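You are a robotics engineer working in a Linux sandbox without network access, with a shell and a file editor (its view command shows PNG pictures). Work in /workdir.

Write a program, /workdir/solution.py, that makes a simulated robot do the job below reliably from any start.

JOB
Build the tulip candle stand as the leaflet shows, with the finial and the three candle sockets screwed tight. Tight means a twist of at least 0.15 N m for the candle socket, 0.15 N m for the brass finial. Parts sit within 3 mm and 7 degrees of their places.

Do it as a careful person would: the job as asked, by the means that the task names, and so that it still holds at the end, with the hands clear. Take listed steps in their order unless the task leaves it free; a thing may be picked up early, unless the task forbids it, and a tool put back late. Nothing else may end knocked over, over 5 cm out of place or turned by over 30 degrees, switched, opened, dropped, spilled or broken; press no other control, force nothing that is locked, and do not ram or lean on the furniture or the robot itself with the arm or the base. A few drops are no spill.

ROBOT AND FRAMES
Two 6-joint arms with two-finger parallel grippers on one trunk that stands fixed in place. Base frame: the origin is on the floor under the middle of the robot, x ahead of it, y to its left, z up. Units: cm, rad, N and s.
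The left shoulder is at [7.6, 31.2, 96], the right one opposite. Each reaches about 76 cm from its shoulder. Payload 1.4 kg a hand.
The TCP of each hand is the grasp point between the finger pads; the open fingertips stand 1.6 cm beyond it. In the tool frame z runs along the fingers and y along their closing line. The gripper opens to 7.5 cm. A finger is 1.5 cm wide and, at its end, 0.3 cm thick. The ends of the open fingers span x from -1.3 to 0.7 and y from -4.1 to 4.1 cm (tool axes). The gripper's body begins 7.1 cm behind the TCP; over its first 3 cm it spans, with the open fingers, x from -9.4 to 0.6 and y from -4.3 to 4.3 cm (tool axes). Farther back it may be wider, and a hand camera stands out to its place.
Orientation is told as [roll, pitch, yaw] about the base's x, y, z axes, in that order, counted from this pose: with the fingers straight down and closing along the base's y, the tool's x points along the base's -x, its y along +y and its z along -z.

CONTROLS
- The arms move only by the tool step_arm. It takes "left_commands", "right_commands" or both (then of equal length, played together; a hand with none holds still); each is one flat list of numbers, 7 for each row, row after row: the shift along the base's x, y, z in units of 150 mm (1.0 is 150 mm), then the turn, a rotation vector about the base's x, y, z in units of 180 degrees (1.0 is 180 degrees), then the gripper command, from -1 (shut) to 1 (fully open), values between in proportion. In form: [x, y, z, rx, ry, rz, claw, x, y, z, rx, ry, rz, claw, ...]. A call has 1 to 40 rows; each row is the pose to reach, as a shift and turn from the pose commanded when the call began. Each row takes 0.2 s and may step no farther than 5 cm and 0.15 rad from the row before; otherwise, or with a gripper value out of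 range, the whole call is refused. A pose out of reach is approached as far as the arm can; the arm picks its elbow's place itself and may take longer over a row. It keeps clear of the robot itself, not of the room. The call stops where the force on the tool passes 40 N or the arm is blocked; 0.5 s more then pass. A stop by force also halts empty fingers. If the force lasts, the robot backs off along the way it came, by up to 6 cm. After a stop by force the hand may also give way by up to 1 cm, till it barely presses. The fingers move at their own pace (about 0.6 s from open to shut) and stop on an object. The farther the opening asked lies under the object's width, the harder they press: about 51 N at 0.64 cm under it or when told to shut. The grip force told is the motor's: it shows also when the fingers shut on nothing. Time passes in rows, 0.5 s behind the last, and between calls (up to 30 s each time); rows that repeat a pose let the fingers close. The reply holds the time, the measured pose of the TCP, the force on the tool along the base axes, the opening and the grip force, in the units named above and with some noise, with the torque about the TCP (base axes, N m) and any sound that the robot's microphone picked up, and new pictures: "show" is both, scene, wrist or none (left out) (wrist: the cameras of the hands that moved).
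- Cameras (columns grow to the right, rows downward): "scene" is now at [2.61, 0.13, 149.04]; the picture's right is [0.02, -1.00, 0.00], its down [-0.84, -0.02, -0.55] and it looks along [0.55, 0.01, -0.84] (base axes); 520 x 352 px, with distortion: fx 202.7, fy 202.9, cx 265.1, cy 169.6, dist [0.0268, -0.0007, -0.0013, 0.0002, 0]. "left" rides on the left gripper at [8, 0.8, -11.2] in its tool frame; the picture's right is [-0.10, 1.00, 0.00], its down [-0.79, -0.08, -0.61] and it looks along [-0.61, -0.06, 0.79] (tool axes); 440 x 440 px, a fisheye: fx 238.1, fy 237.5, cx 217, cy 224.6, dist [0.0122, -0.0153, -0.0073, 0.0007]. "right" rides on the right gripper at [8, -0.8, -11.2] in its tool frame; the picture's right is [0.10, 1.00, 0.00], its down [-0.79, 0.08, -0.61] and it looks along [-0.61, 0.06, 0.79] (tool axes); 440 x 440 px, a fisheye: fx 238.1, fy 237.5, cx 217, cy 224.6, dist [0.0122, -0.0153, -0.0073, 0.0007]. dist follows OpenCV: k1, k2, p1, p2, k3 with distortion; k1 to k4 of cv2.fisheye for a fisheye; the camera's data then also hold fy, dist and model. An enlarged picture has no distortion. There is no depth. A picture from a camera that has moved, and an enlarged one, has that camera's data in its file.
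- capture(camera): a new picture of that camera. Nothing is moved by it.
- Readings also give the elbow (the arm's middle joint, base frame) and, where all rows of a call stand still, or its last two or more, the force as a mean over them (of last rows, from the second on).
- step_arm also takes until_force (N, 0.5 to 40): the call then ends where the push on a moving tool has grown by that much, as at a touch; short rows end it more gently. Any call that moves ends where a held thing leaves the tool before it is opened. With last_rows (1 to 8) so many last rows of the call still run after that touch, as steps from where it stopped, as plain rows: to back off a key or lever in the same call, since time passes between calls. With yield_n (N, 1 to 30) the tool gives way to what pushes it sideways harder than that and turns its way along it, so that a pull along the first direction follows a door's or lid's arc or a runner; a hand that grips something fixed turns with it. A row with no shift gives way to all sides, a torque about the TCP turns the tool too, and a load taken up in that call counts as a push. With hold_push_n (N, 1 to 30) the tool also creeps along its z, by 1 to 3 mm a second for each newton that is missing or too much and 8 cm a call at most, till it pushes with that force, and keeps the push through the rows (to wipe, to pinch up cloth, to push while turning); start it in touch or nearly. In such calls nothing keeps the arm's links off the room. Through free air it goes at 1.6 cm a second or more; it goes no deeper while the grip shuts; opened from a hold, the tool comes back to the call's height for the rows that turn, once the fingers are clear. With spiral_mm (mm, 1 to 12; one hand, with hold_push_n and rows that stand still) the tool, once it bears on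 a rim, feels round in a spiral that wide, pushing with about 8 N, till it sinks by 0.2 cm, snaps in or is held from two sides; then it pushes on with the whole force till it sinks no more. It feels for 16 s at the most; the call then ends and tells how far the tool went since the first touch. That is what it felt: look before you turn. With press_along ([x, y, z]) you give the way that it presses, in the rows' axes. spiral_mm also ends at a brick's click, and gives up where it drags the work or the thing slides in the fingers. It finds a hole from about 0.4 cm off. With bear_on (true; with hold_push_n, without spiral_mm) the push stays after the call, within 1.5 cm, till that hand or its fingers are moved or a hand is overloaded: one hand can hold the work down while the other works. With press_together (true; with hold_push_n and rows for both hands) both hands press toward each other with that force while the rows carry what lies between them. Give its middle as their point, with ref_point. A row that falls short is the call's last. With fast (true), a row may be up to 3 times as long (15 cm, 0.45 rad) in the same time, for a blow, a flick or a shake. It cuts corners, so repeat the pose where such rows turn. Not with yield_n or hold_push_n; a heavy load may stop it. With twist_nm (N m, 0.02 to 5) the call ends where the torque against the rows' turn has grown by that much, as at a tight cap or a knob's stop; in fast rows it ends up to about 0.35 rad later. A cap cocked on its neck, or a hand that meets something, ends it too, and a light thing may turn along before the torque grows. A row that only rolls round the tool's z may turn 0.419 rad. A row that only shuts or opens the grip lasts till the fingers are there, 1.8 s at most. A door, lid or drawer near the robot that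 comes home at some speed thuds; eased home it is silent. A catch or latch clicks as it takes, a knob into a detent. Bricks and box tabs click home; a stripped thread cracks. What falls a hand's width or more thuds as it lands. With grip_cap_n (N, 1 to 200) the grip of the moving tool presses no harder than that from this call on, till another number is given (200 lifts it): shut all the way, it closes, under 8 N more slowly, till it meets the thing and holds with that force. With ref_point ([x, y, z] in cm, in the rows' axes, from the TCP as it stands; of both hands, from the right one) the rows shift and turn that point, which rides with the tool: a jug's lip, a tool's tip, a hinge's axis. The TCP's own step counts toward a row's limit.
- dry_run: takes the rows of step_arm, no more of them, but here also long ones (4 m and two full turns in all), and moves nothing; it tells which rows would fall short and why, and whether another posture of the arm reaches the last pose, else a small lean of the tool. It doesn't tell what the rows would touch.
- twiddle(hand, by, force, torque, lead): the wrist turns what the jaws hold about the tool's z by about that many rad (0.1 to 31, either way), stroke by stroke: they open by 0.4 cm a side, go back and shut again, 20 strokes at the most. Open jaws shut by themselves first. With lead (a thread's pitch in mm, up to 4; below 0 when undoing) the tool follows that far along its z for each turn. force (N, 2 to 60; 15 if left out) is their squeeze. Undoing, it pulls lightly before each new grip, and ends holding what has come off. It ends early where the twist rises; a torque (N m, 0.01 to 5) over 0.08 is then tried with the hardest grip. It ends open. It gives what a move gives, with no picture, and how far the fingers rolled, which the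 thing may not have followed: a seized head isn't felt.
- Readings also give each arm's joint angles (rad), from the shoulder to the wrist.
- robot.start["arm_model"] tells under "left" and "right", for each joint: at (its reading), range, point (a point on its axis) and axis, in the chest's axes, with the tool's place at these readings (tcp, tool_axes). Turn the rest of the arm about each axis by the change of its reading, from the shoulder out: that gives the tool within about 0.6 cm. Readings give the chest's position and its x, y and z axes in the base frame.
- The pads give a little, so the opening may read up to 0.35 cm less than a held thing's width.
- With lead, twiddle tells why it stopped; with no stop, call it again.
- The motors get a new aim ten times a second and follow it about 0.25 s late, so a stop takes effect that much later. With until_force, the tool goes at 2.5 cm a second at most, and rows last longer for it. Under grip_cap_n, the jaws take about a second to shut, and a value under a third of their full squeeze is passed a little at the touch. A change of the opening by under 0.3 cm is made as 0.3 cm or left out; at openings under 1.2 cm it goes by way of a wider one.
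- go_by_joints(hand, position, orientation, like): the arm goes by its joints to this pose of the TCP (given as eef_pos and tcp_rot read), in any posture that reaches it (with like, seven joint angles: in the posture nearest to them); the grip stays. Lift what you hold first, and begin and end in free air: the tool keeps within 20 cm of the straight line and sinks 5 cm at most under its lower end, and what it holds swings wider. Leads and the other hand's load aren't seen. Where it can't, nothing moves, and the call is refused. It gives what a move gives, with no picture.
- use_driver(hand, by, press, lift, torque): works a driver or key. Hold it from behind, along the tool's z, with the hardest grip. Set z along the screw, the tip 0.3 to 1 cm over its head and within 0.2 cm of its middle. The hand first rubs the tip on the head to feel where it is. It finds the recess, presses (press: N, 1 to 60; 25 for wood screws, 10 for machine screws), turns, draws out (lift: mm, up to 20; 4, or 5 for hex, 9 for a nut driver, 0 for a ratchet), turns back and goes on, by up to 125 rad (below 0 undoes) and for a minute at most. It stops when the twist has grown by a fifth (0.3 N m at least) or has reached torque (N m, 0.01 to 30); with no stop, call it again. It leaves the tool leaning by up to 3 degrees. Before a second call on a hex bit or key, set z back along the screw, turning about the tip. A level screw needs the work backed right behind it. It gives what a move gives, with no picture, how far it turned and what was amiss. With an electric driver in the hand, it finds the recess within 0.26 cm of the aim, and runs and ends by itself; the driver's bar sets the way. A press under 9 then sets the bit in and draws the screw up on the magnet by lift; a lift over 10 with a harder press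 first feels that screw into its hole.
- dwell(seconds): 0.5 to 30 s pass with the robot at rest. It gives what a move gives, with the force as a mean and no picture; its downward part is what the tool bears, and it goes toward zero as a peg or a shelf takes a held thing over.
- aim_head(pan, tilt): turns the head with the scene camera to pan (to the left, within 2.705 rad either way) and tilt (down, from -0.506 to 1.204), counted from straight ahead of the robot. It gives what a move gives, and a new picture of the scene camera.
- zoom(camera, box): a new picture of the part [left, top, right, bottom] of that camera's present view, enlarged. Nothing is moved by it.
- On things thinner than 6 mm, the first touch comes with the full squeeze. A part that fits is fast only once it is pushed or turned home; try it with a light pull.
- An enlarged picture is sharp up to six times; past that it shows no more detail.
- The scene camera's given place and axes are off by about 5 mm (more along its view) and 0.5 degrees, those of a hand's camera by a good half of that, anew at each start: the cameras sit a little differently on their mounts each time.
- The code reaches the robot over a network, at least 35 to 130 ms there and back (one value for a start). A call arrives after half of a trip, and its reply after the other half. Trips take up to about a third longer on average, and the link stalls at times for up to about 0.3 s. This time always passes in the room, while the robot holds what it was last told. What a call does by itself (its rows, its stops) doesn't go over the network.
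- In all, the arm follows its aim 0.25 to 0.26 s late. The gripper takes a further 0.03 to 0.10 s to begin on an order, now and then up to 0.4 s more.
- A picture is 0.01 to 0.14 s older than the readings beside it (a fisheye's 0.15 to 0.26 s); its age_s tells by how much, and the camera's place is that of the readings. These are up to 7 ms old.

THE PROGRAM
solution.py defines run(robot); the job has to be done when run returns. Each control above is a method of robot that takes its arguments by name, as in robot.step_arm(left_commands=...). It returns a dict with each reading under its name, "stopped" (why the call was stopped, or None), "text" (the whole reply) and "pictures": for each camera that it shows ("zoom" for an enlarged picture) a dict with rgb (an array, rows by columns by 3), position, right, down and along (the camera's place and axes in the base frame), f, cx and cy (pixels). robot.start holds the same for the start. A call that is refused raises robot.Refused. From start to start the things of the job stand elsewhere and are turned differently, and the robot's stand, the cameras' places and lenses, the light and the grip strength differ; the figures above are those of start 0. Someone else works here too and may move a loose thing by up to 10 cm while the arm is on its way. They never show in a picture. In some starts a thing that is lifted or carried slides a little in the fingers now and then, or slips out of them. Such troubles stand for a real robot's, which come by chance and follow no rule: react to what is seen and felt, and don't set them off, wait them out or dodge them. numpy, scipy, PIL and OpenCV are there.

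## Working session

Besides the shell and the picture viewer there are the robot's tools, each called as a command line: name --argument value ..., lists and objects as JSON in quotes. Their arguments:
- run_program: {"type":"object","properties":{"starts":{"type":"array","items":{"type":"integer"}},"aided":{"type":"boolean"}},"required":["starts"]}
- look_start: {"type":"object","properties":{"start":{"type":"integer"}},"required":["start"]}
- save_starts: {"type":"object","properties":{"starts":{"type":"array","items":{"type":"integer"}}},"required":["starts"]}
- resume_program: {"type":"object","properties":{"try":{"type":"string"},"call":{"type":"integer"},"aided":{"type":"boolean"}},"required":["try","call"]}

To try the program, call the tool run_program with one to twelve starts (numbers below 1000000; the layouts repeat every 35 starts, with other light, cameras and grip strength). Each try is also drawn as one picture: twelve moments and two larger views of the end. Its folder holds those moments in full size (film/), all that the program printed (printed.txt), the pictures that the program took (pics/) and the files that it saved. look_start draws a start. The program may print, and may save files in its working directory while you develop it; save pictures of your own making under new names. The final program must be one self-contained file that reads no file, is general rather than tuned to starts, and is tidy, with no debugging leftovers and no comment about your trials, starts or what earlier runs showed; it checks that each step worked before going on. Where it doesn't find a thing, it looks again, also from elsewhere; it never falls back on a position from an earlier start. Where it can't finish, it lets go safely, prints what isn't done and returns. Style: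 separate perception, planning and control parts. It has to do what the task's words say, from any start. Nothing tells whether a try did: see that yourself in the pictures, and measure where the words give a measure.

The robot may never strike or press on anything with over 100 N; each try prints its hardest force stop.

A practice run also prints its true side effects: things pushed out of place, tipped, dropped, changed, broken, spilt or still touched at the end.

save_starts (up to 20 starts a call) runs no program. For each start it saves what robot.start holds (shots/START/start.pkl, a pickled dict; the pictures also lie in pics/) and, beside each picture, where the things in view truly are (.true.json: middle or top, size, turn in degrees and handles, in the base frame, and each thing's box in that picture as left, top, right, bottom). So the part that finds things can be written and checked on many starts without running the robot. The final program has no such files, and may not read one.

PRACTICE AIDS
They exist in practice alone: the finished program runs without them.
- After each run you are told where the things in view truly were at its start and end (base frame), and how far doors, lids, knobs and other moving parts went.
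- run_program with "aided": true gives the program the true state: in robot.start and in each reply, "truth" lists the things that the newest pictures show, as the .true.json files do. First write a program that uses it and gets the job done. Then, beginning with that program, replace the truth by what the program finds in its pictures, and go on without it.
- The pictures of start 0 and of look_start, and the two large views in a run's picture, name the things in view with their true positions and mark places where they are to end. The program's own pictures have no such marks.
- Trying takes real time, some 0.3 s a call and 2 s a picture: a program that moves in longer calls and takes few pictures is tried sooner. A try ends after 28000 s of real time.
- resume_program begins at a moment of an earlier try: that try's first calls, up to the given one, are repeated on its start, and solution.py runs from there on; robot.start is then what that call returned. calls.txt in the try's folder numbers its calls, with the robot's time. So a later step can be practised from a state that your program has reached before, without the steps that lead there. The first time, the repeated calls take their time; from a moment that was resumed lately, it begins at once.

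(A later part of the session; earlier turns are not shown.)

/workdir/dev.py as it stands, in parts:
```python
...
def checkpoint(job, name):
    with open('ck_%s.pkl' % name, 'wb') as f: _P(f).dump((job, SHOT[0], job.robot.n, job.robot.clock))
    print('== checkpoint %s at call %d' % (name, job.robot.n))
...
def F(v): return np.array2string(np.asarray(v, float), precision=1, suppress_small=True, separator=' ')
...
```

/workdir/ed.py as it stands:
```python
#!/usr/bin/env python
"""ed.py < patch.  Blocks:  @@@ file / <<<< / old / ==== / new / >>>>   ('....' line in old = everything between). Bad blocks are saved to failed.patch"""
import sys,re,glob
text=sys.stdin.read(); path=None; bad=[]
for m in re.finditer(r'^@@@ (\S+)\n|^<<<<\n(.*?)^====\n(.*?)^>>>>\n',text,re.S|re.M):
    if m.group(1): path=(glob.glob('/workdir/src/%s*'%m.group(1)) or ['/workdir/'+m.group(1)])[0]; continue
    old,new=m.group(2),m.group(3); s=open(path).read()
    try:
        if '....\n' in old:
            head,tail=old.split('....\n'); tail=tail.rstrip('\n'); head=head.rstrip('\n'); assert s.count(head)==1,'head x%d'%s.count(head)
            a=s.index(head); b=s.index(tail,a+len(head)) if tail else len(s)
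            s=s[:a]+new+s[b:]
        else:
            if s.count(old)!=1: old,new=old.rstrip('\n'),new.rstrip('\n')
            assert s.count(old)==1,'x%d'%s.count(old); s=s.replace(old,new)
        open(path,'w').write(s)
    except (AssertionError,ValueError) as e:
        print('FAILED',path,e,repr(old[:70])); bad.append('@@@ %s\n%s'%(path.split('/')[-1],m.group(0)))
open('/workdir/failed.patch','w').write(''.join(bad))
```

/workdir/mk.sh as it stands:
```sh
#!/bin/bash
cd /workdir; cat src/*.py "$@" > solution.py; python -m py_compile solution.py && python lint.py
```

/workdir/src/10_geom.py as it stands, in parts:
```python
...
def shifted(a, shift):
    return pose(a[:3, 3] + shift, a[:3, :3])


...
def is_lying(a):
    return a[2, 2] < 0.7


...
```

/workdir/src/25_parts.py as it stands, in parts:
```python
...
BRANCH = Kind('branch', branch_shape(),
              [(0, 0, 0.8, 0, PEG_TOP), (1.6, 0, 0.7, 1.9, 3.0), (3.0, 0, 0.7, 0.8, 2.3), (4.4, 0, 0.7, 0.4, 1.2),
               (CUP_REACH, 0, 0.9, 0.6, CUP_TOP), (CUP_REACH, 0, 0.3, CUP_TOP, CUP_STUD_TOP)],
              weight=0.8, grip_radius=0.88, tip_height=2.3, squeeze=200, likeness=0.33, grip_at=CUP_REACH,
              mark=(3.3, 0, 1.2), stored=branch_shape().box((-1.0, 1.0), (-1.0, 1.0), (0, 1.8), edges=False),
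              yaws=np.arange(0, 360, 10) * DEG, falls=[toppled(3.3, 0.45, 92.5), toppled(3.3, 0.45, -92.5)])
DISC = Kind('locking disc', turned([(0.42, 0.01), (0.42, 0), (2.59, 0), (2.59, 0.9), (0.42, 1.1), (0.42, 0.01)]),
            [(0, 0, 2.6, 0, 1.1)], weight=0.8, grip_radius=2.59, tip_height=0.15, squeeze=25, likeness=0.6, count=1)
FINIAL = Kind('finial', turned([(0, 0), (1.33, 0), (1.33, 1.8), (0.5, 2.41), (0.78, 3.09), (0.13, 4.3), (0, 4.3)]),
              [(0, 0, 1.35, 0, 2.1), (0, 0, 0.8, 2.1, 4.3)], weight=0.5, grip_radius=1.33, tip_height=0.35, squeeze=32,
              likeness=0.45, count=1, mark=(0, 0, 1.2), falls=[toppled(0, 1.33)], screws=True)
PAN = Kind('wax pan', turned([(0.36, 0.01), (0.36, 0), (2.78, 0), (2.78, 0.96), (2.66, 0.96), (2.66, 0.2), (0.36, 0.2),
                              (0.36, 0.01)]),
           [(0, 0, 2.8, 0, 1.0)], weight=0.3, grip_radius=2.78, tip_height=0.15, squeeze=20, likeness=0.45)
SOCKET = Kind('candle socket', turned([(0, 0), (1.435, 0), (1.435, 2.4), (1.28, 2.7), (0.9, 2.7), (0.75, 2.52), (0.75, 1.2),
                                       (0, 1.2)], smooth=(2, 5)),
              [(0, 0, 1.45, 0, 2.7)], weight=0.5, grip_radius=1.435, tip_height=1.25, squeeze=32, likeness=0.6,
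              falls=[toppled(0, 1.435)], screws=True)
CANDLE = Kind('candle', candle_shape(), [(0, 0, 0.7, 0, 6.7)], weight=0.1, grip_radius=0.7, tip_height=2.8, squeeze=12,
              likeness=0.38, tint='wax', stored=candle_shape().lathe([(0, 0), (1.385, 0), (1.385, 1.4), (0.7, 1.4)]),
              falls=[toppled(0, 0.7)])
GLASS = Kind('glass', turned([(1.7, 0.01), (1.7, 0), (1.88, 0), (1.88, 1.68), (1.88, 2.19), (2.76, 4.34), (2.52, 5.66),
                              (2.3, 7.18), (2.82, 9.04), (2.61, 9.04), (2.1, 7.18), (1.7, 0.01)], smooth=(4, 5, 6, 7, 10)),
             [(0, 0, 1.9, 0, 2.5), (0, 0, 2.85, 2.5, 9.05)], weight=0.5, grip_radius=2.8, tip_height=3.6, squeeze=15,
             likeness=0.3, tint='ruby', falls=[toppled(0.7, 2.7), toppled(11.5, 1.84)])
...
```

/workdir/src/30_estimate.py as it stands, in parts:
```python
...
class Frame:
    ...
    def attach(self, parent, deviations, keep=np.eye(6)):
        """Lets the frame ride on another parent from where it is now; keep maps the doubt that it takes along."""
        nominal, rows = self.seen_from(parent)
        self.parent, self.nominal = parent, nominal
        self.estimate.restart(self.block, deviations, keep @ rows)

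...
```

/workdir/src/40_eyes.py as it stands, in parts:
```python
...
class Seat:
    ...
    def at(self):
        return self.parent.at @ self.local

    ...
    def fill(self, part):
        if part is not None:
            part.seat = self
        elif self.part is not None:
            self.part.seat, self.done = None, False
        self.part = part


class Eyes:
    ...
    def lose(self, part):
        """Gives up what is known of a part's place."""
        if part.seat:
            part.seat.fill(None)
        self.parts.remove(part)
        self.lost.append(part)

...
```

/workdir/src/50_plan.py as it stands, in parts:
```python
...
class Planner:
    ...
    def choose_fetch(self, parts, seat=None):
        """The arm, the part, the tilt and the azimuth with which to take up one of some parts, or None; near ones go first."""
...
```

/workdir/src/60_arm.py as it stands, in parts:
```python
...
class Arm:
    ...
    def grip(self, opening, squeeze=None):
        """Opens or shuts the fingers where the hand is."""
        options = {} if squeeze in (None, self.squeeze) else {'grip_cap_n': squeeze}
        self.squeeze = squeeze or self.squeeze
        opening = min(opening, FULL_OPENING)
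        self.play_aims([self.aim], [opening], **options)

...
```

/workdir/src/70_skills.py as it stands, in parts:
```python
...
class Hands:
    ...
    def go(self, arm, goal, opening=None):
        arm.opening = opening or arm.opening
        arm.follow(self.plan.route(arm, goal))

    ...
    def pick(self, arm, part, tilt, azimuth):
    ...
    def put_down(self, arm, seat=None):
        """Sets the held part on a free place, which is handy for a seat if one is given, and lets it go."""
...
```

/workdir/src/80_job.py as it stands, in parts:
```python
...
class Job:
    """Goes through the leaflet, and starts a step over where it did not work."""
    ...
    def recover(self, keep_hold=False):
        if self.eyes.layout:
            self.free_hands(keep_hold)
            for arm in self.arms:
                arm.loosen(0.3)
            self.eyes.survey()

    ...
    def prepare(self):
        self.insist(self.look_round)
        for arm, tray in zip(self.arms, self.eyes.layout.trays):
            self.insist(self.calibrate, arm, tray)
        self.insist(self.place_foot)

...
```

```bash
cd /workdir; ./ed.py <<'EOF'
@@@ 70_skills
<<<<
        if part.seat:
            part.seat.fill(None)
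        part.attach(arm,
====
        if part.seat:
            part.seat.fill(None)
            part.rest = np.eye(4)
        part.attach(arm,
>>>>
EOF
cat > x9.py <<'EOF'
def claim(n):
    for k in range(n):
        try: os.close(os.open('/workdir/v/slot%d' % k, os.O_CREAT | os.O_EXCL)); return k
        except FileExistsError: pass
        except OSError: return None
_build = Job.build
def build_x(job):
    slot = claim(3); print('slot', slot, os.getcwd())
    if slot is None: return _build(job)
    job.prepare(); rng = np.random.default_rng(slot); hands, plan, eyes = job.hands, job.plan, job.eyes
    for n, kind in enumerate([CANDLE, BRANCH, SOCKET, GLASS, CANDLE, BRANCH, FINIAL, SOCKET, PAN, CANDLE, GLASS, BRANCH, DISC]):
        print('STEP drop%d%s' % (n, kind.name.split()[-1]), 'clock %.0f' % job.robot.clock)
        try:
            parts = [p for p in eyes.loose if p.kind is kind and not is_lying(p.at) and not any(np.linalg.norm(p.at[:2, 3] - d) < 0.5 for d in job.__dict__.setdefault('dd', []))]
            move = plan.choose_fetch(parts)
            if not move: continue
            arm, part = move[:2]; hands.pick(*move)
            share, up = rng.uniform(0, 0.65), rng.uniform(2, 13)
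            goal = shifted(arm.at, share * (eyes.foot.at[:3, 3] - arm.at[:3, 3]) * (1, 1, 0) + up * share ** 0.3 * Z)
            hands.go(arm, goal); print('DROP', kind, F(part.at[:3, 3]), 'call', job.robot.n)
            arm.grip(kind.opening); arm.held = None; eyes.lose(part)
            job.recover(); checkpoint(job, 'drop%d' % n)
            lying = [p for p in eyes.loose if is_lying(p.at) and p.kind is kind]
            move = plan.choose_fetch(lying) if n in (0, 1, 2, 3, 6) else None
            if move:
                hands.pick(*move); print('REPICKED'); hands.put_down(move[0]); job.recover()
        except Trouble as t:
            print('Trouble:', t)
            try: job.recover()
            except Trouble as t: print('Trouble: again', t)
Job.build = build_x
EOF
rm -f v/slot*; ./mk.sh dev.py x9.py | tail -1
```

```text
long lines 22
```

run_program --starts '[36,37,40,42,43,45,46,49,51,52,53,54]' --aided true

```text
start 36: the program ran to its end; ended at 1462 s after 622 calls; force stops 0; side effects: none; picture: runs/021_start36/film.png
truly, at the start (base frame, cm): candle stand foot middle [46.0, -9.5, 81.9], turned -77.0 degrees; wax pan middle [30.8, -36.4, 75.1], turned -90.0 degrees; short candle middle [31.0, 20.0, 77.7], turned -90.0 degrees; red tulip glass middle [30.8, -45.7, 79.1], turned -90.0 degrees; brass branch middle [48.2, 29.1, 77.0], turned -90.0 degrees; brass branch middle [39.6, 29.0, 77.0], turned -90.0 degrees; wax pan middle [39.4, -36.4, 75.1], turned -90.0 degrees; short candle middle [39.6, 20.0, 77.7], turned -90.0 degrees; red tulip glass middle [48.0, -45.7, 79.1], turned -90.0 degrees; red tulip glass middle [39.4, -45.7, 79.1], turned -90.0 degrees; wax pan middle [48.0, -36.4, 75.1], turned -90.0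 degrees; short candle middle [48.2, 20.0, 77.7], turned -90.0 degrees; brass branch middle [31.0, 29.0, 77.0], turned -90.0 degrees; locking disc middle [42.6, 13.5, 75.1], turned -90.0 degrees; candle socket middle [30.8, -28.7, 75.9], turned -90.0 degrees; candle socket middle [39.4, -28.7, 75.9], turned -90.0 degrees
truly, at the end (base frame, cm): candle stand foot middle [33.0, -4.0, 81.9], turned -83.0 degrees; wax pan middle [30.8, -36.4, 75.1], turned -90.0 degrees; short candle middle [31.0, 20.0, 77.7], turned -90.0 degrees; red tulip glass middle [30.8, -45.7, 79.1], turned -90.0 degrees; brass branch middle [29.7, 0.1, 86.9], turned 127.0 degrees; brass branch middle [38.1, -3.4, 86.9], turned 8.0 degrees; wax pan middle [41.2, -3.0, 88.6], turned -41.0 degrees; short candle middle [39.6, 20.0, 77.7], turned -90.0 degrees; red tulip glass middle [48.0, -45.7, 79.1], turned -90.0 degrees; red tulip glass middle [39.4, -45.7, 79.1], turned -90.0 degrees; wax pan middle [27.8, 2.7, 88.6], turned -21.0 degrees; short candle middle [48.2, 20.0, 77.7], turned -90.0 degrees; brass branch middle [30.8, -8.8, 86.9], turned -114.0 degrees; locking disc middle [32.9, -4.0, 88.1], turned -99.0 degrees; candle socket middle [30.8, -28.7, 75.9], turned -90.0 degrees; candle socket middle [39.4, -28.7, 75.9], turned -90.0 degrees
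pan1 Trouble: the fingers met something on their way to the wax pan
pan1 Trouble: the fingers met something on their way to the wax pan
pan1 Trouble: the fingers met something on their way to the wax pan
pan3 Trouble: no wax pan is to be seen
pan3 Trouble: no wax pan is to be seen
pan3 Trouble: no wax pan is to be seen
pan3 Trouble: no wax pan is to be seen
pan3 Trouble: no wax pan is to be seen
pan3 Trouble: no wax pan is to be seen
pan3 Giving up: no attempt worked
Not done: 1 x wax pan, 3 x candle socket, 3 x candle, 3 x glass
clock 1462.0

start 37: the program ran to its end; ended at 2231 s after 979 calls; force stops 0; side effects: none; picture: runs/021_start37/film.png
truly, at the start (base frame, cm): candle stand foot middle [55.0, -0.5, 81.9], turned -97.0 degrees; wax pan middle [40.6, -26.4, 75.1], turned -90.0 degrees; short candle middle [41.7, 22.5, 77.7], turned -89.0 degrees; red tulip glass middle [40.6, -35.7, 79.1], turned -90.0 degrees; brass branch middle [58.7, 31.8, 77.0], turned -89.0 degrees; brass branch middle [50.1, 31.7, 77.0], turned -89.0 degrees; wax pan middle [49.2, -26.4, 75.1], turned -90.0 degrees; short candle middle [50.2, 22.6, 77.7], turned -89.0 degrees; red tulip glass middle [57.8, -35.6, 79.1], turned -90.0 degrees; red tulip glass middle [49.2, -35.7, 79.1], turned -90.0 degrees; wax pan middle [57.8, -26.3, 75.1], turned -90.0 degrees; short candle middle [58.8, 22.8, 77.7], turned -89.0 degrees; brass branch middle [41.5, 31.6, 77.0], turned -89.0 degrees; locking disc middle [53.3, 16.2, 75.1], turned -89.0 degrees; candle socket middle [40.5, -18.7, 75.9], turned -90.0 degrees; candle socket middle [49.1, -18.7, 75.9], turned -90.0 degrees
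truly, at the end (base frame, cm): candle stand foot middle [44.7, -2.6, 81.9], turned -113.0 degrees; wax pan middle [43.7, 5.9, 88.6], turned -51.0 degrees; short candle middle [52.2, -6.2, 92.7], turned -117.0 degrees; red tulip glass middle [40.6, -35.7, 79.1], turned -90.0 degrees; brass branch middle [44.0, 2.7, 86.9], turned 96.0 degrees; brass branch middle [40.3, -5.5, 86.9], turned -147.0 degrees; wax pan middle [52.1, -6.2, 88.6], turned -72.0 degrees; short candle middle [50.3, 22.6, 77.7], turned -89.0 degrees; red tulip glass middle [57.8, -35.6, 79.1], turned -90.0 degrees; red tulip glass middle [49.2, -35.5, 79.1], turned -96.0 degrees; wax pan middle [37.8, -7.3, 88.6], turned 11.0 degrees; short candle middle [37.7, -7.2, 92.7], turned -130.0 degrees; brass branch middle [49.4, -4.7, 86.9], turned -26.0 degrees; locking disc middle [44.6, -2.5, 88.1], turned 175.0 degrees; candle socket middle [52.2, -6.1, 89.6], turned -68.0 degrees; candle socket middle [43.7, 5.8, 89.6], turned -45.0 degrees
pan3 Trouble: the wax pan is not where it was
candle1 Trouble: the foot is not where it was
candle2 Trouble: the fingers met something on their way to the candle
candle3 Trouble: no arm can take a candle to its place
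candle3 Trouble: no arm can take a candle to its place
candle3 Trouble: no arm can take a candle to its place
candle3 Trouble: no arm can take a candle to its place
candle3 Trouble: no arm can take a candle to its place
candle3 Trouble: no arm can take a candle to its place
candle3 Giving up: no attempt worked
Not done: 1 x candle, 3 x glass
clock 2230.5

start 40: the program ran to its end; ended at 2516 s after 1094 calls; force stops 0; side effects: none; picture: runs/021_start40/film.png
truly, at the start (base frame, cm): candle stand foot middle [48.7, 2.6, 81.9], turned -69.0 degrees; wax pan middle [36.7, -24.8, 75.1], turned -93.0 degrees; short candle middle [38.3, 28.2, 77.7], turned -81.0 degrees; red tulip glass middle [36.3, -34.0, 79.1], turned -93.0 degrees; brass branch middle [53.9, 39.8, 77.0], turned -81.0 degrees; brass branch middle [45.4, 38.5, 77.0], turned -81.0 degrees; wax pan middle [45.3, -25.2, 75.1], turned -93.0 degrees; short candle middle [46.8, 29.5, 77.7], turned -81.0 degrees; red tulip glass middle [53.5, -34.9, 79.1], turned -93.0 degrees; red tulip glass middle [44.9, -34.5, 79.1], turned -93.0 degrees; wax pan middle [53.9, -25.6, 75.1], turned -93.0 degrees; short candle middle [55.3, 30.8, 77.7], turned -81.0 degrees; brass branch middle [36.9, 37.2, 77.0], turned -81.0 degrees; locking disc middle [50.8, 23.5, 75.1], turned -81.0 degrees; candle socket middle [37.1, -17.1, 75.9], turned -93.0 degrees; candle socket middle [45.7, -17.5, 75.9], turned -93.0 degrees
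truly, at the end (base frame, cm): candle stand foot middle [37.4, -2.2, 81.9], turned -111.0 degrees; wax pan middle [36.3, 6.3, 88.6], turned -54.0 degrees; short candle middle [45.1, -5.3, 92.7], turned -120.0 degrees; red tulip glass middle [36.3, 6.2, 92.8], turned -33.0 degrees; brass branch middle [36.6, 3.1, 86.9], turned 97.0 degrees; brass branch middle [33.2, -5.4, 86.9], turned -142.0 degrees; wax pan middle [45.1, -5.2, 88.6], turned -63.0 degrees; short candle middle [30.7, -7.4, 92.7], turned -139.0 degrees; red tulip glass middle [30.8, -7.3, 92.8], turned -44.0 degrees; red tulip glass middle [45.1, -5.3, 92.8], turned -53.0 degrees; wax pan middle [30.7, -7.2, 88.6], turned -22.0 degrees; short candle middle [36.3, 6.1, 92.7], turned -121.0 degrees; brass branch middle [42.1, -4.1, 86.9], turned -23.0 degrees; locking disc middle [37.3, -2.1, 88.1], turned -179.0 degrees; candle socket middle [36.2, 6.2, 89.6], turned -53.0 degrees; candle socket middle [45.0, -5.3, 89.6], turned -56.0 degrees
pan2 Trouble: stopped in row 7 (right hand): the held thing left the tool; the commanded pose is now the 
socket3 Trouble: the candle socket is not where it was
socket3 Trouble: the fingers met something on their way to the candle socket
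The candle stand is built.
clock 2516.0

start 42: the program ran to its end; ended at 750 s after 325 calls; force stops 0; side effects: none; picture: runs/021_start42/film.png
truly, at the start (base frame, cm): candle stand foot middle [41.4, -2.8, 81.9], turned -90.0 degrees; wax pan middle [26.8, -30.3, 75.1], turned -86.0 degrees; short candle middle [26.9, 23.6, 77.7], turned -85.0 degrees; red tulip glass middle [27.4, -39.6, 79.1], turned -86.0 degrees; brass branch middle [43.3, 34.0, 77.0], turned -85.0 degrees; brass branch middle [34.7, 33.3, 77.0], turned -85.0 degrees; wax pan middle [35.4, -29.7, 75.1], turned -86.0 degrees; short candle middle [35.5, 24.3, 77.7], turned -85.0 degrees; red tulip glass middle [44.5, -38.5, 79.1], turned -86.0 degrees; red tulip glass middle [36.0, -39.0, 79.1], turned -86.0 degrees; wax pan middle [43.9, -29.2, 75.1], turned -86.0 degrees; short candle middle [44.0, 25.0, 77.7], turned -85.0 degrees; brass branch middle [26.2, 32.6, 77.0], turned -85.0 degrees; locking disc middle [39.0, 18.1, 75.1], turned -85.0 degrees; candle socket middle [26.3, -22.6, 75.9], turned -86.0 degrees; candle socket middle [34.9, -22.1, 75.9], turned -86.0 degrees
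truly, at the end (base frame, cm): candle stand foot middle [27.8, -3.9, 81.9], turned -145.0 degrees; wax pan middle [26.8, -30.3, 75.1], turned -86.0 degrees; short candle middle [26.9, 23.6, 77.7], turned -85.0 degrees; red tulip glass middle [27.4, -39.6, 79.1], turned -86.0 degrees; brass branch middle [29.9, 1.0, 86.9], turned 65.0 degrees; brass branch middle [22.4, -4.2, 86.9], turned -175.0 degrees; wax pan middle [35.4, -29.7, 75.1], turned -86.0 degrees; short candle middle [35.5, 24.3, 77.7], turned -85.0 degrees; red tulip glass middle [44.5, -38.5, 79.1], turned -86.0 degrees; red tulip glass middle [36.0, -39.0, 79.1], turned -86.0 degrees; wax pan middle [43.9, -29.2, 75.1], turned -86.0 degrees; short candle middle [44.0, 25.0, 77.7], turned -85.0 degrees; brass branch middle [30.7, -8.1, 86.9], turned -55.0 degrees; locking disc middle [30.1, 28.5, 75.1], turned -1.0 degrees; candle socket middle [26.3, -22.6, 75.9], turned -86.0 degrees; candle socket middle [34.9, -22.1, 75.9], turned -86.0 degrees
disc1 Trouble: the right arm has no free way
disc1 Trouble: the right arm has no free way
disc1 Trouble: the fingers met something on their way to the locking disc
disc1 Trouble: the fingers met something on their way to the locking disc
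disc1 Trouble: the fingers met something on their way to the locking disc
disc1 Trouble: no locking disc is to be seen
disc1 Giving up: no attempt worked
Not done: 1 x locking disc, 1 x finial, 3 x wax pan, 3 x candle socket, 3 x candle, 3 x glass
clock 749.6

start 43: the program ran to its end; ended at 1125 s after 381 calls; force stops 0; side effects: laleh candle0 on the floor; picture: runs/021_start43/film.png
truly, at the start (base frame, cm): candle stand foot middle [52.0, 0.2, 81.9], turned -63.0 degrees; wax pan middle [41.5, -26.6, 75.1], turned -90.0 degrees; short candle middle [43.3, 25.6, 77.7], turned -90.0 degrees; red tulip glass middle [41.5, -35.9, 79.1], turned -90.0 degrees; brass branch middle [60.5, 34.7, 77.0], turned -90.0 degrees; brass branch middle [51.9, 34.7, 77.0], turned -90.0 degrees; wax pan middle [50.1, -26.6, 75.1], turned -90.0 degrees; short candle middle [51.9, 25.6, 77.7], turned -90.0 degrees; red tulip glass middle [58.7, -35.9, 79.1], turned -90.0 degrees; red tulip glass middle [50.1, -35.9, 79.1], turned -90.0 degrees; wax pan middle [58.7, -26.6, 75.1], turned -90.0 degrees; short candle middle [60.5, 25.7, 77.7], turned -90.0 degrees; brass branch middle [43.3, 34.7, 77.0], turned -90.0 degrees; locking disc middle [54.9, 19.2, 75.1], turned -90.0 degrees; candle socket middle [41.6, -18.9, 75.9], turned -90.0 degrees; candle socket middle [50.2, -18.9, 75.9], turned -90.0 degrees
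truly, at the end (base frame, cm): candle stand foot middle [42.6, -1.7, 81.9], turned -111.0 degrees; wax pan middle [41.5, -26.6, 75.1], turned -90.0 degrees; short candle middle [21.6, 12.5, 0.7], turned -139.0 degrees; red tulip glass middle [47.9, -22.4, 77.4], turned 109.0 degrees; brass branch middle [60.5, 34.7, 77.0], turned -90.0 degrees; brass branch middle [51.9, 34.7, 77.0], turned -90.0 degrees; wax pan middle [50.1, -26.6, 75.1], turned -90.0 degrees; short candle middle [43.8, 22.8, 75.3], turned -43.0 degrees; red tulip glass middle [58.7, -35.9, 79.1], turned -90.0 degrees; red tulip glass middle [44.4, -33.9, 77.4], turned -53.0 degrees; wax pan middle [51.3, -13.4, 75.4], turned -84.0 degrees; short candle middle [51.0, 10.1, 77.1], turned -90.0 degrees; brass branch middle [43.0, 32.9, 77.2], turned -90.0 degrees; locking disc middle [54.0, 18.8, 75.1], turned -89.0 degrees; candle socket middle [41.8, -9.9, 75.3], turned -90.0 degrees; candle socket middle [50.2, -18.9, 75.9], turned -90.0 degrees
drop0candle Trouble: the fingers met something on their way to the candle
drop5branch Trouble: the branch is not where it was
drop6finial Trouble: the fingers missed the finial
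drop11branch Trouble: the branch is not where it was
Not done: 3 x branch, 1 x locking disc, 1 x finial, 3 x wax pan, 3 x candle socket, 3 x candle, 3 x glass
clock 1125.3

start 45: the program ran to its end; ended at 1119 s after 479 calls; force stops 0; side effects: none; picture: runs/021_start45/film.png
truly, at the start (base frame, cm): candle stand foot middle [55.7, 9.7, 81.9], turned -66.0 degrees; wax pan middle [40.6, -22.9, 75.1], turned -90.0 degrees; short candle middle [41.8, 36.5, 77.7], turned -90.0 degrees; red tulip glass middle [40.6, -32.2, 79.1], turned -90.0 degrees; brass branch middle [59.0, 45.5, 77.0], turned -90.0 degrees; brass branch middle [50.4, 45.5, 77.0], turned -90.0 degrees; wax pan middle [49.2, -22.9, 75.1], turned -90.0 degrees; short candle middle [50.4, 36.5, 77.7], turned -90.0 degrees; red tulip glass middle [57.8, -32.3, 79.1], turned -90.0 degrees; red tulip glass middle [49.2, -32.2, 79.1], turned -90.0 degrees; wax pan middle [57.8, -23.0, 75.1], turned -90.0 degrees; short candle middle [59.0, 36.4, 77.7], turned -90.0 degrees; brass branch middle [41.8, 45.5, 77.0], turned -90.0 degrees; locking disc middle [53.3, 30.0, 75.1], turned -90.0 degrees; candle socket middle [40.7, -15.2, 75.9], turned -90.0 degrees; candle socket middle [49.3, -15.2, 75.9], turned -90.0 degrees
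truly, at the end (base frame, cm): candle stand foot middle [44.6, 0.4, 81.9], turned -111.0 degrees; wax pan middle [40.6, -22.9, 75.1], turned -90.0 degrees; short candle middle [41.8, 36.5, 77.7], turned -90.0 degrees; red tulip glass middle [40.6, -32.2, 79.1], turned -90.0 degrees; brass branch middle [43.8, 5.7, 86.9], turned 98.0 degrees; brass branch middle [40.4, -2.8, 86.9], turned -141.0 degrees; wax pan middle [49.2, -22.9, 75.1], turned -90.0 degrees; short candle middle [50.4, 36.5, 77.7], turned -90.0 degrees; red tulip glass middle [57.8, -32.3, 79.1], turned -90.0 degrees; red tulip glass middle [49.2, -32.2, 79.1], turned -90.0 degrees; wax pan middle [57.8, -23.0, 75.1], turned -90.0 degrees; short candle middle [59.0, 36.4, 77.7], turned -90.0 degrees; brass branch middle [49.4, -1.4, 86.9], turned -21.0 degrees; locking disc middle [44.5, 0.5, 88.1], turned -125.0 degrees; candle socket middle [40.7, -15.2, 75.9], turned -90.0 degrees; candle socket middle [49.3, -15.2, 75.9], turned -90.0 degrees
place_foot Trouble: stopped in row 19 (right hand): the arm was blocked; the commanded pose is now the measured
branch3 Trouble: the branch does not go into its pocket
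finial1 Trouble: the finial is not where it was
finial1 Trouble: the finial is not where it was
finial1 Trouble: the finial is not where it was
finial1 Trouble: the finial is not where it was
finial1 Trouble: the finial is not where it was
finial1 Trouble: the finial is not where it was
finial1 Giving up: no attempt worked
Not done: 1 x finial, 3 x wax pan, 3 x candle socket, 3 x candle, 3 x glass
clock 1119.4

start 46: the program ran to its end; ended at 1597 s after 650 calls; force stops 0; side effects: none; picture: runs/021_start46/film.png
truly, at the start (base frame, cm): candle stand foot middle [46.8, -2.4, 81.9], turned -121.0 degrees; wax pan middle [32.5, -33.0, 75.1], turned -86.0 degrees; short candle middle [32.4, 23.8, 77.7], turned -94.0 degrees; red tulip glass middle [33.1, -42.3, 79.1], turned -86.0 degrees; brass branch middle [50.2, 31.6, 77.0], turned -94.0 degrees; brass branch middle [41.6, 32.2, 77.0], turned -94.0 degrees; wax pan middle [41.1, -32.4, 75.1], turned -86.0 degrees; short candle middle [41.0, 23.2, 77.7], turned -94.0 degrees; red tulip glass middle [50.3, -41.2, 79.1], turned -86.0 degrees; red tulip glass middle [41.7, -41.7, 79.1], turned -86.0 degrees; wax pan middle [49.6, -31.9, 75.1], turned -86.0 degrees; short candle middle [49.5, 22.6, 77.7], turned -94.0 degrees; brass branch middle [33.1, 32.9, 77.0], turned -94.0 degrees; locking disc middle [43.5, 16.5, 75.1], turned -94.0 degrees; candle socket middle [32.0, -25.3, 75.9], turned -86.0 degrees; candle socket middle [40.6, -24.8, 75.9], turned -86.0 degrees
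truly, at the end (base frame, cm): candle stand foot middle [34.0, -2.2, 81.9], turned -107.0 degrees; wax pan middle [32.3, 6.0, 88.6], turned -26.0 degrees; short candle middle [32.4, 23.8, 77.7], turned -94.0 degrees; red tulip glass middle [33.1, -42.3, 79.1], turned -86.0 degrees; brass branch middle [32.8, 3.0, 86.9], turned 101.0 degrees; brass branch middle [30.0, -5.8, 86.9], turned -137.0 degrees; wax pan middle [41.9, -4.9, 88.6], turned -64.0 degrees; short candle middle [41.0, 23.2, 77.7], turned -94.0 degrees; red tulip glass middle [50.3, -41.2, 79.1], turned -86.0 degrees; red tulip glass middle [41.7, -41.7, 79.1], turned -86.0 degrees; wax pan middle [27.8, -7.9, 88.6], turned -37.0 degrees; short candle middle [49.5, 22.6, 77.7], turned -94.0 degrees; brass branch middle [38.8, -3.8, 86.9], turned -19.0 degrees; locking disc middle [33.8, -2.1, 88.1], turned 176.0 degrees; candle socket middle [32.2, 6.0, 89.6], turned 3.0 degrees; candle socket middle [41.8, -4.9, 89.6], turned -46.0 degrees
socket3 Trouble: the candle socket is not where it was
socket3 Trouble: the left arm has no free way
socket3 Trouble: the left arm has no free way
socket3 Trouble: the left arm has no free way
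socket3 Trouble: the left arm has no free way
socket3 Trouble: the left arm has no free way
socket3 Giving up: no attempt worked
socket3 Trouble: the left arm has no free way
socket3 Trouble: the left arm has no free way
socket3 Trouble: the left arm has no free way
socket3 Trouble: the left arm has no free way
Not done: 1 x candle socket, 3 x candle, 3 x glass
clock 1596.8

start 49: the program ran to its end; ended at 2530 s after 1110 calls; force stops 1, the hardest at 44 N; side effects: none; picture: runs/021_start49/film.png
truly, at the start (base frame, cm): candle stand foot middle [53.7, 1.0, 81.9], turned -78.0 degrees; wax pan middle [36.7, -29.6, 75.1], turned -92.0 degrees; short candle middle [38.3, 26.4, 77.7], turned -86.0 degrees; red tulip glass middle [36.4, -38.9, 79.1], turned -92.0 degrees; brass branch middle [54.9, 36.6, 77.0], turned -86.0 degrees; brass branch middle [46.3, 36.0, 77.0], turned -86.0 degrees; wax pan middle [45.3, -29.9, 75.1], turned -92.0 degrees; short candle middle [46.9, 27.0, 77.7], turned -86.0 degrees; red tulip glass middle [53.6, -39.4, 79.1], turned -92.0 degrees; red tulip glass middle [45.0, -39.2, 79.1], turned -92.0 degrees; wax pan middle [53.9, -30.1, 75.1], turned -92.0 degrees; short candle middle [55.5, 27.5, 77.7], turned -86.0 degrees; brass branch middle [37.8, 35.5, 77.0], turned -86.0 degrees; locking disc middle [50.3, 20.7, 75.1], turned -86.0 degrees; candle socket middle [36.9, -21.9, 75.9], turned -92.0 degrees; candle socket middle [45.5, -22.2, 75.9], turned -92.0 degrees
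truly, at the end (base frame, cm): candle stand foot middle [38.3, -2.3, 81.9], turned -114.0 degrees; wax pan middle [37.8, 6.0, 88.6], turned 20.0 degrees; short candle middle [37.8, 6.1, 92.7], turned -118.0 degrees; red tulip glass middle [37.7, 6.1, 92.8], turned -31.0 degrees; brass branch middle [37.9, 3.0, 86.9], turned 92.0 degrees; brass branch middle [33.9, -5.1, 86.9], turned -148.0 degrees; wax pan middle [45.7, -6.1, 88.6], turned -17.0 degrees; short candle middle [45.7, -6.2, 92.7], turned -123.0 degrees; red tulip glass middle [31.3, -6.7, 92.8], turned -42.0 degrees; red tulip glass middle [45.8, -6.1, 92.8], turned -52.0 degrees; wax pan middle [31.3, -6.8, 88.6], turned -44.0 degrees; short candle middle [31.2, -6.9, 92.7], turned -144.0 degrees; brass branch middle [42.9, -4.6, 86.9], turned -28.0 degrees; locking disc middle [38.2, -2.3, 88.1], turned -177.0 degrees; candle socket middle [37.8, 6.1, 89.6], turned -32.0 degrees; candle socket middle [45.7, -6.1, 89.6], turned -56.0 degrees
pan1 Trouble: stopped in row 10 (right hand): the force on the tool passed its limit at 44 N (the reading
pan1 Trouble: the fingers met something on their way to the wax pan
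candle3 Trouble: no arm can take a candle to its place
The candle stand is built.
clock 2529.5

start 51: the program ran to its end; ended at 2560 s after 1120 calls; force stops 1, the hardest at 40 N; side effects: none; picture: runs/021_start51/film.png
truly, at the start (base frame, cm): candle stand foot middle [52.8, 0.0, 81.9], turned -71.0 degrees; wax pan middle [37.3, -24.5, 75.1], turned -94.0 degrees; short candle middle [36.3, 30.9, 77.7], turned -89.0 degrees; red tulip glass middle [36.6, -33.8, 79.1], turned -94.0 degrees; brass branch middle [53.3, 40.4, 77.0], turned -89.0 degrees; brass branch middle [44.7, 40.2, 77.0], turned -89.0 degrees; wax pan middle [45.9, -25.2, 75.1], turned -94.0 degrees; short candle middle [44.9, 31.1, 77.7], turned -89.0 degrees; red tulip glass middle [53.8, -35.1, 79.1], turned -94.0 degrees; red tulip glass middle [45.2, -34.5, 79.1], turned -94.0 degrees; wax pan middle [54.5, -25.8, 75.1], turned -94.0 degrees; short candle middle [53.5, 31.4, 77.7], turned -89.0 degrees; brass branch middle [36.1, 40.0, 77.0], turned -89.0 degrees; locking disc middle [48.1, 24.7, 75.1], turned -89.0 degrees; candle socket middle [37.9, -16.9, 75.9], turned -94.0 degrees; candle socket middle [46.5, -17.5, 75.9], turned -94.0 degrees
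truly, at the end (base frame, cm): candle stand foot middle [37.9, -2.6, 81.9], turned -115.0 degrees; wax pan middle [37.5, 5.9, 88.6], turned -39.0 degrees; short candle middle [45.3, -6.3, 92.7], turned -126.0 degrees; red tulip glass middle [37.4, 5.9, 92.8], turned -45.0 degrees; brass branch middle [37.5, 2.7, 86.9], turned 92.0 degrees; brass branch middle [33.4, -5.4, 86.9], turned -148.0 degrees; wax pan middle [45.3, -6.5, 88.6], turned -75.0 degrees; short candle middle [30.8, -7.0, 92.7], turned -136.0 degrees; red tulip glass middle [30.7, -7.0, 92.8], turned -54.0 degrees; red tulip glass middle [45.4, -6.3, 92.8], turned -67.0 degrees; wax pan middle [30.8, -7.1, 88.6], turned -73.0 degrees; short candle middle [37.5, 5.8, 92.7], turned -127.0 degrees; brass branch middle [42.5, -4.9, 86.9], turned -27.0 degrees; locking disc middle [37.8, -2.5, 88.1], turned -179.0 degrees; candle socket middle [37.4, 5.8, 89.6], turned -38.0 degrees; candle socket middle [45.3, -6.4, 89.6], turned -60.0 degrees
pan1 Trouble: stopped in row 1 (right hand): the force on the tool passed its limit at 40 N (the readings
socket3 Trouble: no arm can take a candle socket to its place
socket3 Trouble: stopped in row 7 (right hand): the held thing left the tool; the commanded pose is now the 
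The candle stand is built.
clock 2560.0

start 52: the program ran to its end; ended at 904 s after 325 calls; force stops 0; side effects: laleh glass0 on the floor; picture: runs/021_start52/film.png
truly, at the start (base frame, cm): candle stand foot middle [42.5, -1.5, 81.9], turned -78.0 degrees; wax pan middle [33.1, -30.1, 75.1], turned -89.0 degrees; short candle middle [31.4, 26.4, 77.7], turned -91.0 degrees; red tulip glass middle [33.3, -39.4, 79.1], turned -89.0 degrees; brass branch middle [48.8, 35.1, 77.0], turned -91.0 degrees; brass branch middle [40.2, 35.3, 77.0], turned -91.0 degrees; wax pan middle [41.7, -30.0, 75.1], turned -89.0 degrees; short candle middle [40.0, 26.2, 77.7], turned -91.0 degrees; red tulip glass middle [50.5, -39.2, 79.1], turned -89.0 degrees; red tulip glass middle [41.9, -39.3, 79.1], turned -89.0 degrees; wax pan middle [50.3, -29.9, 75.1], turned -89.0 degrees; short candle middle [48.6, 26.0, 77.7], turned -91.0 degrees; brass branch middle [31.6, 35.5, 77.0], turned -91.0 degrees; locking disc middle [42.9, 19.7, 75.1], turned -91.0 degrees; candle socket middle [33.0, -22.4, 75.9], turned -89.0 degrees; candle socket middle [41.6, -22.3, 75.9], turned -89.0 degrees
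truly, at the end (base frame, cm): candle stand foot middle [35.6, -3.0, 81.9], turned -114.0 degrees; wax pan middle [33.1, -30.1, 75.1], turned -89.0 degrees; short candle middle [31.4, 26.4, 77.7], turned -91.0 degrees; red tulip glass middle [37.6, -36.4, 3.3], turned 57.0 degrees; brass branch middle [48.8, 35.1, 77.0], turned -91.0 degrees; brass branch middle [36.9, 11.3, 76.6], turned -77.0 degrees; wax pan middle [41.7, -30.0, 75.1], turned -89.0 degrees; short candle middle [39.4, 21.1, 77.7], turned -89.0 degrees; red tulip glass middle [50.5, -39.2, 79.1], turned -89.0 degrees; red tulip glass middle [41.9, -39.3, 79.1], turned -89.0 degrees; wax pan middle [42.1, -14.1, 75.8], turned -85.0 degrees; short candle middle [49.7, 21.9, 75.3], turned -76.0 degrees; brass branch middle [31.6, 35.5, 77.0], turned -91.0 degrees; locking disc middle [41.3, 14.1, 75.5], turned -92.0 degrees; candle socket middle [29.7, -13.1, 75.4], turned -112.0 degrees; candle socket middle [38.8, -14.6, 75.4], turned 158.0 degrees
drop2socket Trouble: the fingers met something on their way to the candle socket
drop11branch Trouble: the branch is not where it was
Not done: 3 x branch, 1 x locking disc, 1 x finial, 3 x wax pan, 3 x candle socket, 3 x candle, 3 x glass
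clock 904.0

start 53: the program ran to its end; ended at 1637 s after 770 calls; force stops 0; side effects: none; picture: runs/021_start53/film.png
truly, at the start (base frame, cm): candle stand foot middle [43.2, -5.3, 81.9], turned -111.0 degrees; wax pan middle [32.8, -31.3, 75.1], turned -88.0 degrees; short candle middle [33.0, 25.0, 77.7], turned -83.0 degrees; red tulip glass middle [33.2, -40.6, 79.1], turned -88.0 degrees; brass branch middle [49.0, 36.0, 77.0], turned -83.0 degrees; brass branch middle [40.5, 35.0, 77.0], turned -83.0 degrees; wax pan middle [41.4, -30.9, 75.1], turned -88.0 degrees; short candle middle [41.5, 26.0, 77.7], turned -83.0 degrees; red tulip glass middle [50.3, -39.9, 79.1], turned -88.0 degrees; red tulip glass middle [41.8, -40.2, 79.1], turned -88.0 degrees; wax pan middle [50.0, -30.6, 75.1], turned -88.0 degrees; short candle middle [50.1, 27.0, 77.7], turned -83.0 degrees; brass branch middle [32.0, 34.0, 77.0], turned -83.0 degrees; locking disc middle [45.3, 19.9, 75.1], turned -83.0 degrees; candle socket middle [32.5, -23.6, 75.9], turned -88.0 degrees; candle socket middle [41.1, -23.2, 75.9], turned -88.0 degrees
truly, at the end (base frame, cm): candle stand foot middle [33.4, -2.3, 81.9], turned -70.0 degrees; wax pan middle [41.2, 0.3, 88.6], turned -61.0 degrees; short candle middle [33.0, 25.0, 77.7], turned -83.0 degrees; red tulip glass middle [33.2, -40.6, 79.1], turned -88.0 degrees; brass branch middle [29.4, 1.3, 86.9], turned 135.0 degrees; brass branch middle [38.3, -0.7, 86.9], turned 17.0 degrees; wax pan middle [27.3, 3.5, 88.6], turned -23.0 degrees; short candle middle [41.6, 26.0, 77.7], turned -83.0 degrees; red tulip glass middle [50.4, -39.9, 79.1], turned -88.0 degrees; red tulip glass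 middle [41.8, -40.2, 79.1], turned -88.0 degrees; wax pan middle [31.9, -10.5, 88.6], turned -47.0 degrees; short candle middle [50.1, 27.0, 77.7], turned -83.0 degrees; brass branch middle [32.4, -7.5, 86.9], turned -100.0 degrees; locking disc middle [33.3, -2.3, 88.1], turned -84.0 degrees; candle socket middle [41.3, 0.2, 89.6], turned -21.0 degrees; candle socket middle [27.2, 3.5, 89.6], turned -22.0 degrees
socket3 Trouble: the left arm has no free way
socket3 Trouble: the left arm has no free way
socket3 Trouble: the left arm has no free way
socket3 Trouble: the left arm has no free way
socket3 Trouble: the left arm has no free way
socket3 Trouble: the left arm has no free way
socket3 Giving up: no attempt worked
socket3 Trouble: the left arm has no free way
socket3 Trouble: the left arm has no free way
socket3 Trouble: the left arm has no free way
socket3 Trouble: the left arm has no free way
Not done: 1 x candle socket, 3 x candle, 3 x glass
clock 1636.9

start 54: the program ran to its end; ended at 1027 s after 381 calls; force stops 0; side effects: laleh arm0 on the floor; picture: runs/021_start54/film.png
truly, at the start (base frame, cm): candle stand foot middle [47.2, -4.4, 81.9], turned -112.0 degrees; wax pan middle [36.9, -32.8, 75.1], turned -92.0 degrees; short candle middle [37.1, 21.2, 77.7], turned -87.0 degrees; red tulip glass middle [36.6, -42.1, 79.1], turned -92.0 degrees; brass branch middle [53.8, 31.1, 77.0], turned -87.0 degrees; brass branch middle [45.3, 30.7, 77.0], turned -87.0 degrees; wax pan middle [45.5, -33.0, 75.1], turned -92.0 degrees; short candle middle [45.7, 21.6, 77.7], turned -87.0 degrees; red tulip glass middle [53.8, -42.6, 79.1], turned -92.0 degrees; red tulip glass middle [45.2, -42.3, 79.1], turned -92.0 degrees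; wax pan middle [54.1, -33.3, 75.1], turned -92.0 degrees; short candle middle [54.3, 22.1, 77.7], turned -87.0 degrees; brass branch middle [36.7, 30.2, 77.0], turned -87.0 degrees; locking disc middle [49.1, 15.3, 75.1], turned -87.0 degrees; candle socket middle [37.1, -25.1, 75.9], turned -92.0 degrees; candle socket middle [45.7, -25.3, 75.9], turned -92.0 degrees
truly, at the end (base frame, cm): candle stand foot middle [38.2, -4.1, 81.9], turned -113.0 degrees; wax pan middle [36.9, -32.8, 75.1], turned -92.0 degrees; short candle middle [38.7, 17.0, 75.3], turned -166.0 degrees; red tulip glass middle [52.1, -28.9, 77.3], turned 85.0 degrees; brass branch middle [53.8, 31.1, 77.0], turned -87.0 degrees; brass branch middle [41.9, 15.3, 76.8], turned -87.0 degrees; wax pan middle [44.9, -30.1, 75.1], turned -93.0 degrees; short candle middle [40.2, 3.3, 74.7], turned 67.0 degrees; red tulip glass middle [53.8, -42.6, 79.1], turned -92.0 degrees; red tulip glass middle [44.3, -37.3, 79.1], turned -92.0 degrees; wax pan middle [54.1, -33.3, 75.1], turned -92.0 degrees; short candle middle [54.3, 22.1, 77.7], turned -87.0 degrees; locking disc middle [45.3, 9.3, 75.5], turned -87.0 degrees; candle socket middle [35.2, -23.8, 76.0], turned -9.0 degrees; candle socket middle [44.1, -21.3, 76.7], turned -93.0 degrees; candle socket middle [54.4, -25.5, 75.9], turned -90.0 degrees
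drop2socket Trouble: stopped in row 6 (right hand): the held thing left the tool; the commanded pose is now the 
Not done: 3 x branch, 1 x locking disc, 1 x finial, 3 x wax pan, 3 x candle socket, 3 x candle, 3 x glass
clock 1027.2
```

```bash
cd /workdir; cat lg.sh; ./lg.sh 021_start36 pan1 22 200; ./lg.sh 021_start49 pan1 12 200;  ./lg.sh 021_start51 pan1 8 200
```

```text
#!/bin/bash
# lg.sh RUN STEP [lines] [width]: log of one step, shortened
f=runs/$1/log.txt; [ -f $f ] || f=runs/$1/printed.txt
awk -v s="$2" '/^STEP/{on=($2==s)} on' $f | grep -v "^== check" | sed -E 's/(left|right) [0-9.]+\/[0-9]+(,[0-9.]+\/[0-9]+)? d[0-9.]+; //; s/ sd \[.*//; s/^ +//; s/line_up>//; s/pick>//' | cut -c1-${4:-95} | head -${3:-40}
STEP pan1 clock 917 [40.9 -1.  88.2]
choose_fetch right at [ 30.5 -36.2  74.6] tilt 30 az 10
#104 approach: glass 0.77/75 d4.2; pan 0.49/369 d2.3; pan 0.62/364 d4.0; socket 0.65/167 d3.8
Trouble: the fingers met something on their way to the wax pan
#105 survey: foot 0.47/380 d1.0; branch 0.08/191 d1.6; branch 0.22/203 d0.4; branch 0.13/207 d1.3; disc 0.74/171 d0.8; finial 0.54/159 d0.9
#106 survey: glass 0.00/0,0.00/0,0.76/450 d1.6; glass 0.00/0,0.00/0,0.74/425 d1.3; glass 0.00/0,0.00/0,0.73/451 d1.2; pan 0.73/229,0.00/0,0.71/372 d1.3; pan 0.00/0,0.00/0,0.69/372 d2.5; pan 0.70/128,0
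survey lost [] foot [32.9 -4.  74. ]
choose_fetch right at [ 30.8 -36.6  74.6] tilt 30 az -29
#107 approach: glass 0.85/116 d1.5; pan 0.60/367 d1.4; pan 0.63/293 d2.0; socket 0.71/83 d2.4
Trouble: the fingers met something on their way to the wax pan
#108 survey: foot 0.47/373 d0.2; branch 0.14/190 d0.7; branch 0.18/204 d0.8; branch 0.16/207 d0.9; disc 0.73/171 d0.2; finial 0.55/160 d0.3
#109 survey: glass 0.00/0,0.00/0,0.76/450 d1.4; glass 0.00/0,0.00/0,0.73/451 d1.1; glass 0.00/0,0.00/0,0.73/445 d1.2; pan 0.73/229,0.00/0,0.71/372 d1.4; pan 0.70/128,0.00/0,0.72/372 d2.3; pan 0.00/0,0
survey lost [] foot [32.9 -4.  74. ]
choose_fetch right at [ 30.8 -36.6  74.6] tilt 30 az -29
#110 approach: glass 0.86/106 d1.2; pan 0.62/292 d1.5; pan 0.60/369 d1.7; socket 0.73/89 d1.4
Trouble: the fingers met something on their way to the wax pan
#111 survey: foot 0.59/385 d0.3; branch 0.68/190 d2.5; branch 0.49/205 d2.4; branch 0.58/208 d2.3; disc 0.73/171 d0.3; finial 0.54/158 d0.2
#112 survey: glass 0.00/0,0.00/0,0.73/451 d1.1; glass 0.00/0,0.00/0,0.74/440 d1.2; glass 0.00/0,0.00/0,0.75/450 d1.4; pan 0.74/219,0.00/0,0.71/372 d1.4; pan 0.66/118,0.00/0,0.72/372 d2.3; socket 0.69/
survey lost [wax pan] foot [33.  -4.  74.1]
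choose_fetch right at [ 39.5 -36.6  74.7] tilt 30 az -10
#113 approach: glass 0.82/73 d1.4; pan 0.66/361 d1.2; pan 0.59/368 d1.5; socket 0.77/103 d1.7
#114 approach: pan 0.56/363 d0.1
STEP pan1 clock 1015 [37.6  5.7 88. ]
choose_fetch right at [ 36.2 -30.3  74.5] tilt 30 az 0
#123 approach: glass 0.18/97 d3.9; pan 0.61/363 d3.0; pan 0.46/368 d2.6; socket 0.63/167 d3.1
#124 approach: glass 0.15/93 d0.9; pan 0.63/363 d0.7; pan 0.45/367 d0.7; socket 0.62/166 d0.8
#125 approach: glass 0.15/93 d0.8; pan 0.64/362 d0.8; pan 0.48/367 d0.7; socket 0.64/166 d0.7
[call 476 stopped: stopped in row 10 (right hand): the force on the tool passed its limit at 44 N (the readings are from after the stop); the commanded pose is now the measured one]
Trouble: stopped in row 10 (right hand): the force on the tool passed its limit at 44 N (the readings are from after the stop); the commanded pose is now the measured one
#126 survey: foot 0.59/380 d1.4; branch 0.54/205 d1.7; branch 0.62/204 d1.5; branch 0.62/188 d1.6; disc 0.69/162 d1.7; finial 0.54/172 d1.7
adopt candle [ 30.  -40.2  74.6] yaw 90 score 0.53
#127 survey: glass 0.00/0,0.00/0,0.71/449 d1.9; glass 0.00/0,0.00/0,0.73/445 d0.6; glass 0.00/0,0.00/0,0.69/375 d1.4; pan 0.62/125,0.00/0,0.67/373 d1.5; pan 0.65/207,0.00/0,0.65/371 d2.4; pan 0.33/23,
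#128 survey: candle 0.22/114 d0.6
survey lost [candle] foot [38.  -2.7 73.9]
STEP pan1 clock 868 [37.2  7.  87.9]
choose_fetch right at [ 38.7 -23.5  74.4] tilt 30 az 10
#91 approach: glass 0.73/96 d10.0; pan 0.67/360 d9.5; pan 0.52/368 d9.5; socket 0.66/165 d8.9
#92 approach: pan 0.47/362 d1.9
[call 383 stopped: stopped in row 1 (right hand): the force on the tool passed its limit at 40 N (the readings are from after the stop); the commanded pose is now the measured one]
Trouble: stopped in row 1 (right hand): the force on the tool passed its limit at 40 N (the readings are from after the stop); the commanded pose is now the measured one
#93 survey: foot 0.58/380 d1.2; branch 0.56/200 d1.2; branch 0.52/211 d1.2; branch 0.62/186 d1.2; disc 0.67/162 d1.2; finial 0.50/172 d1.0
adopt candle socket [ 55.  -15.8  75.8] yaw -20 score 0.85
```

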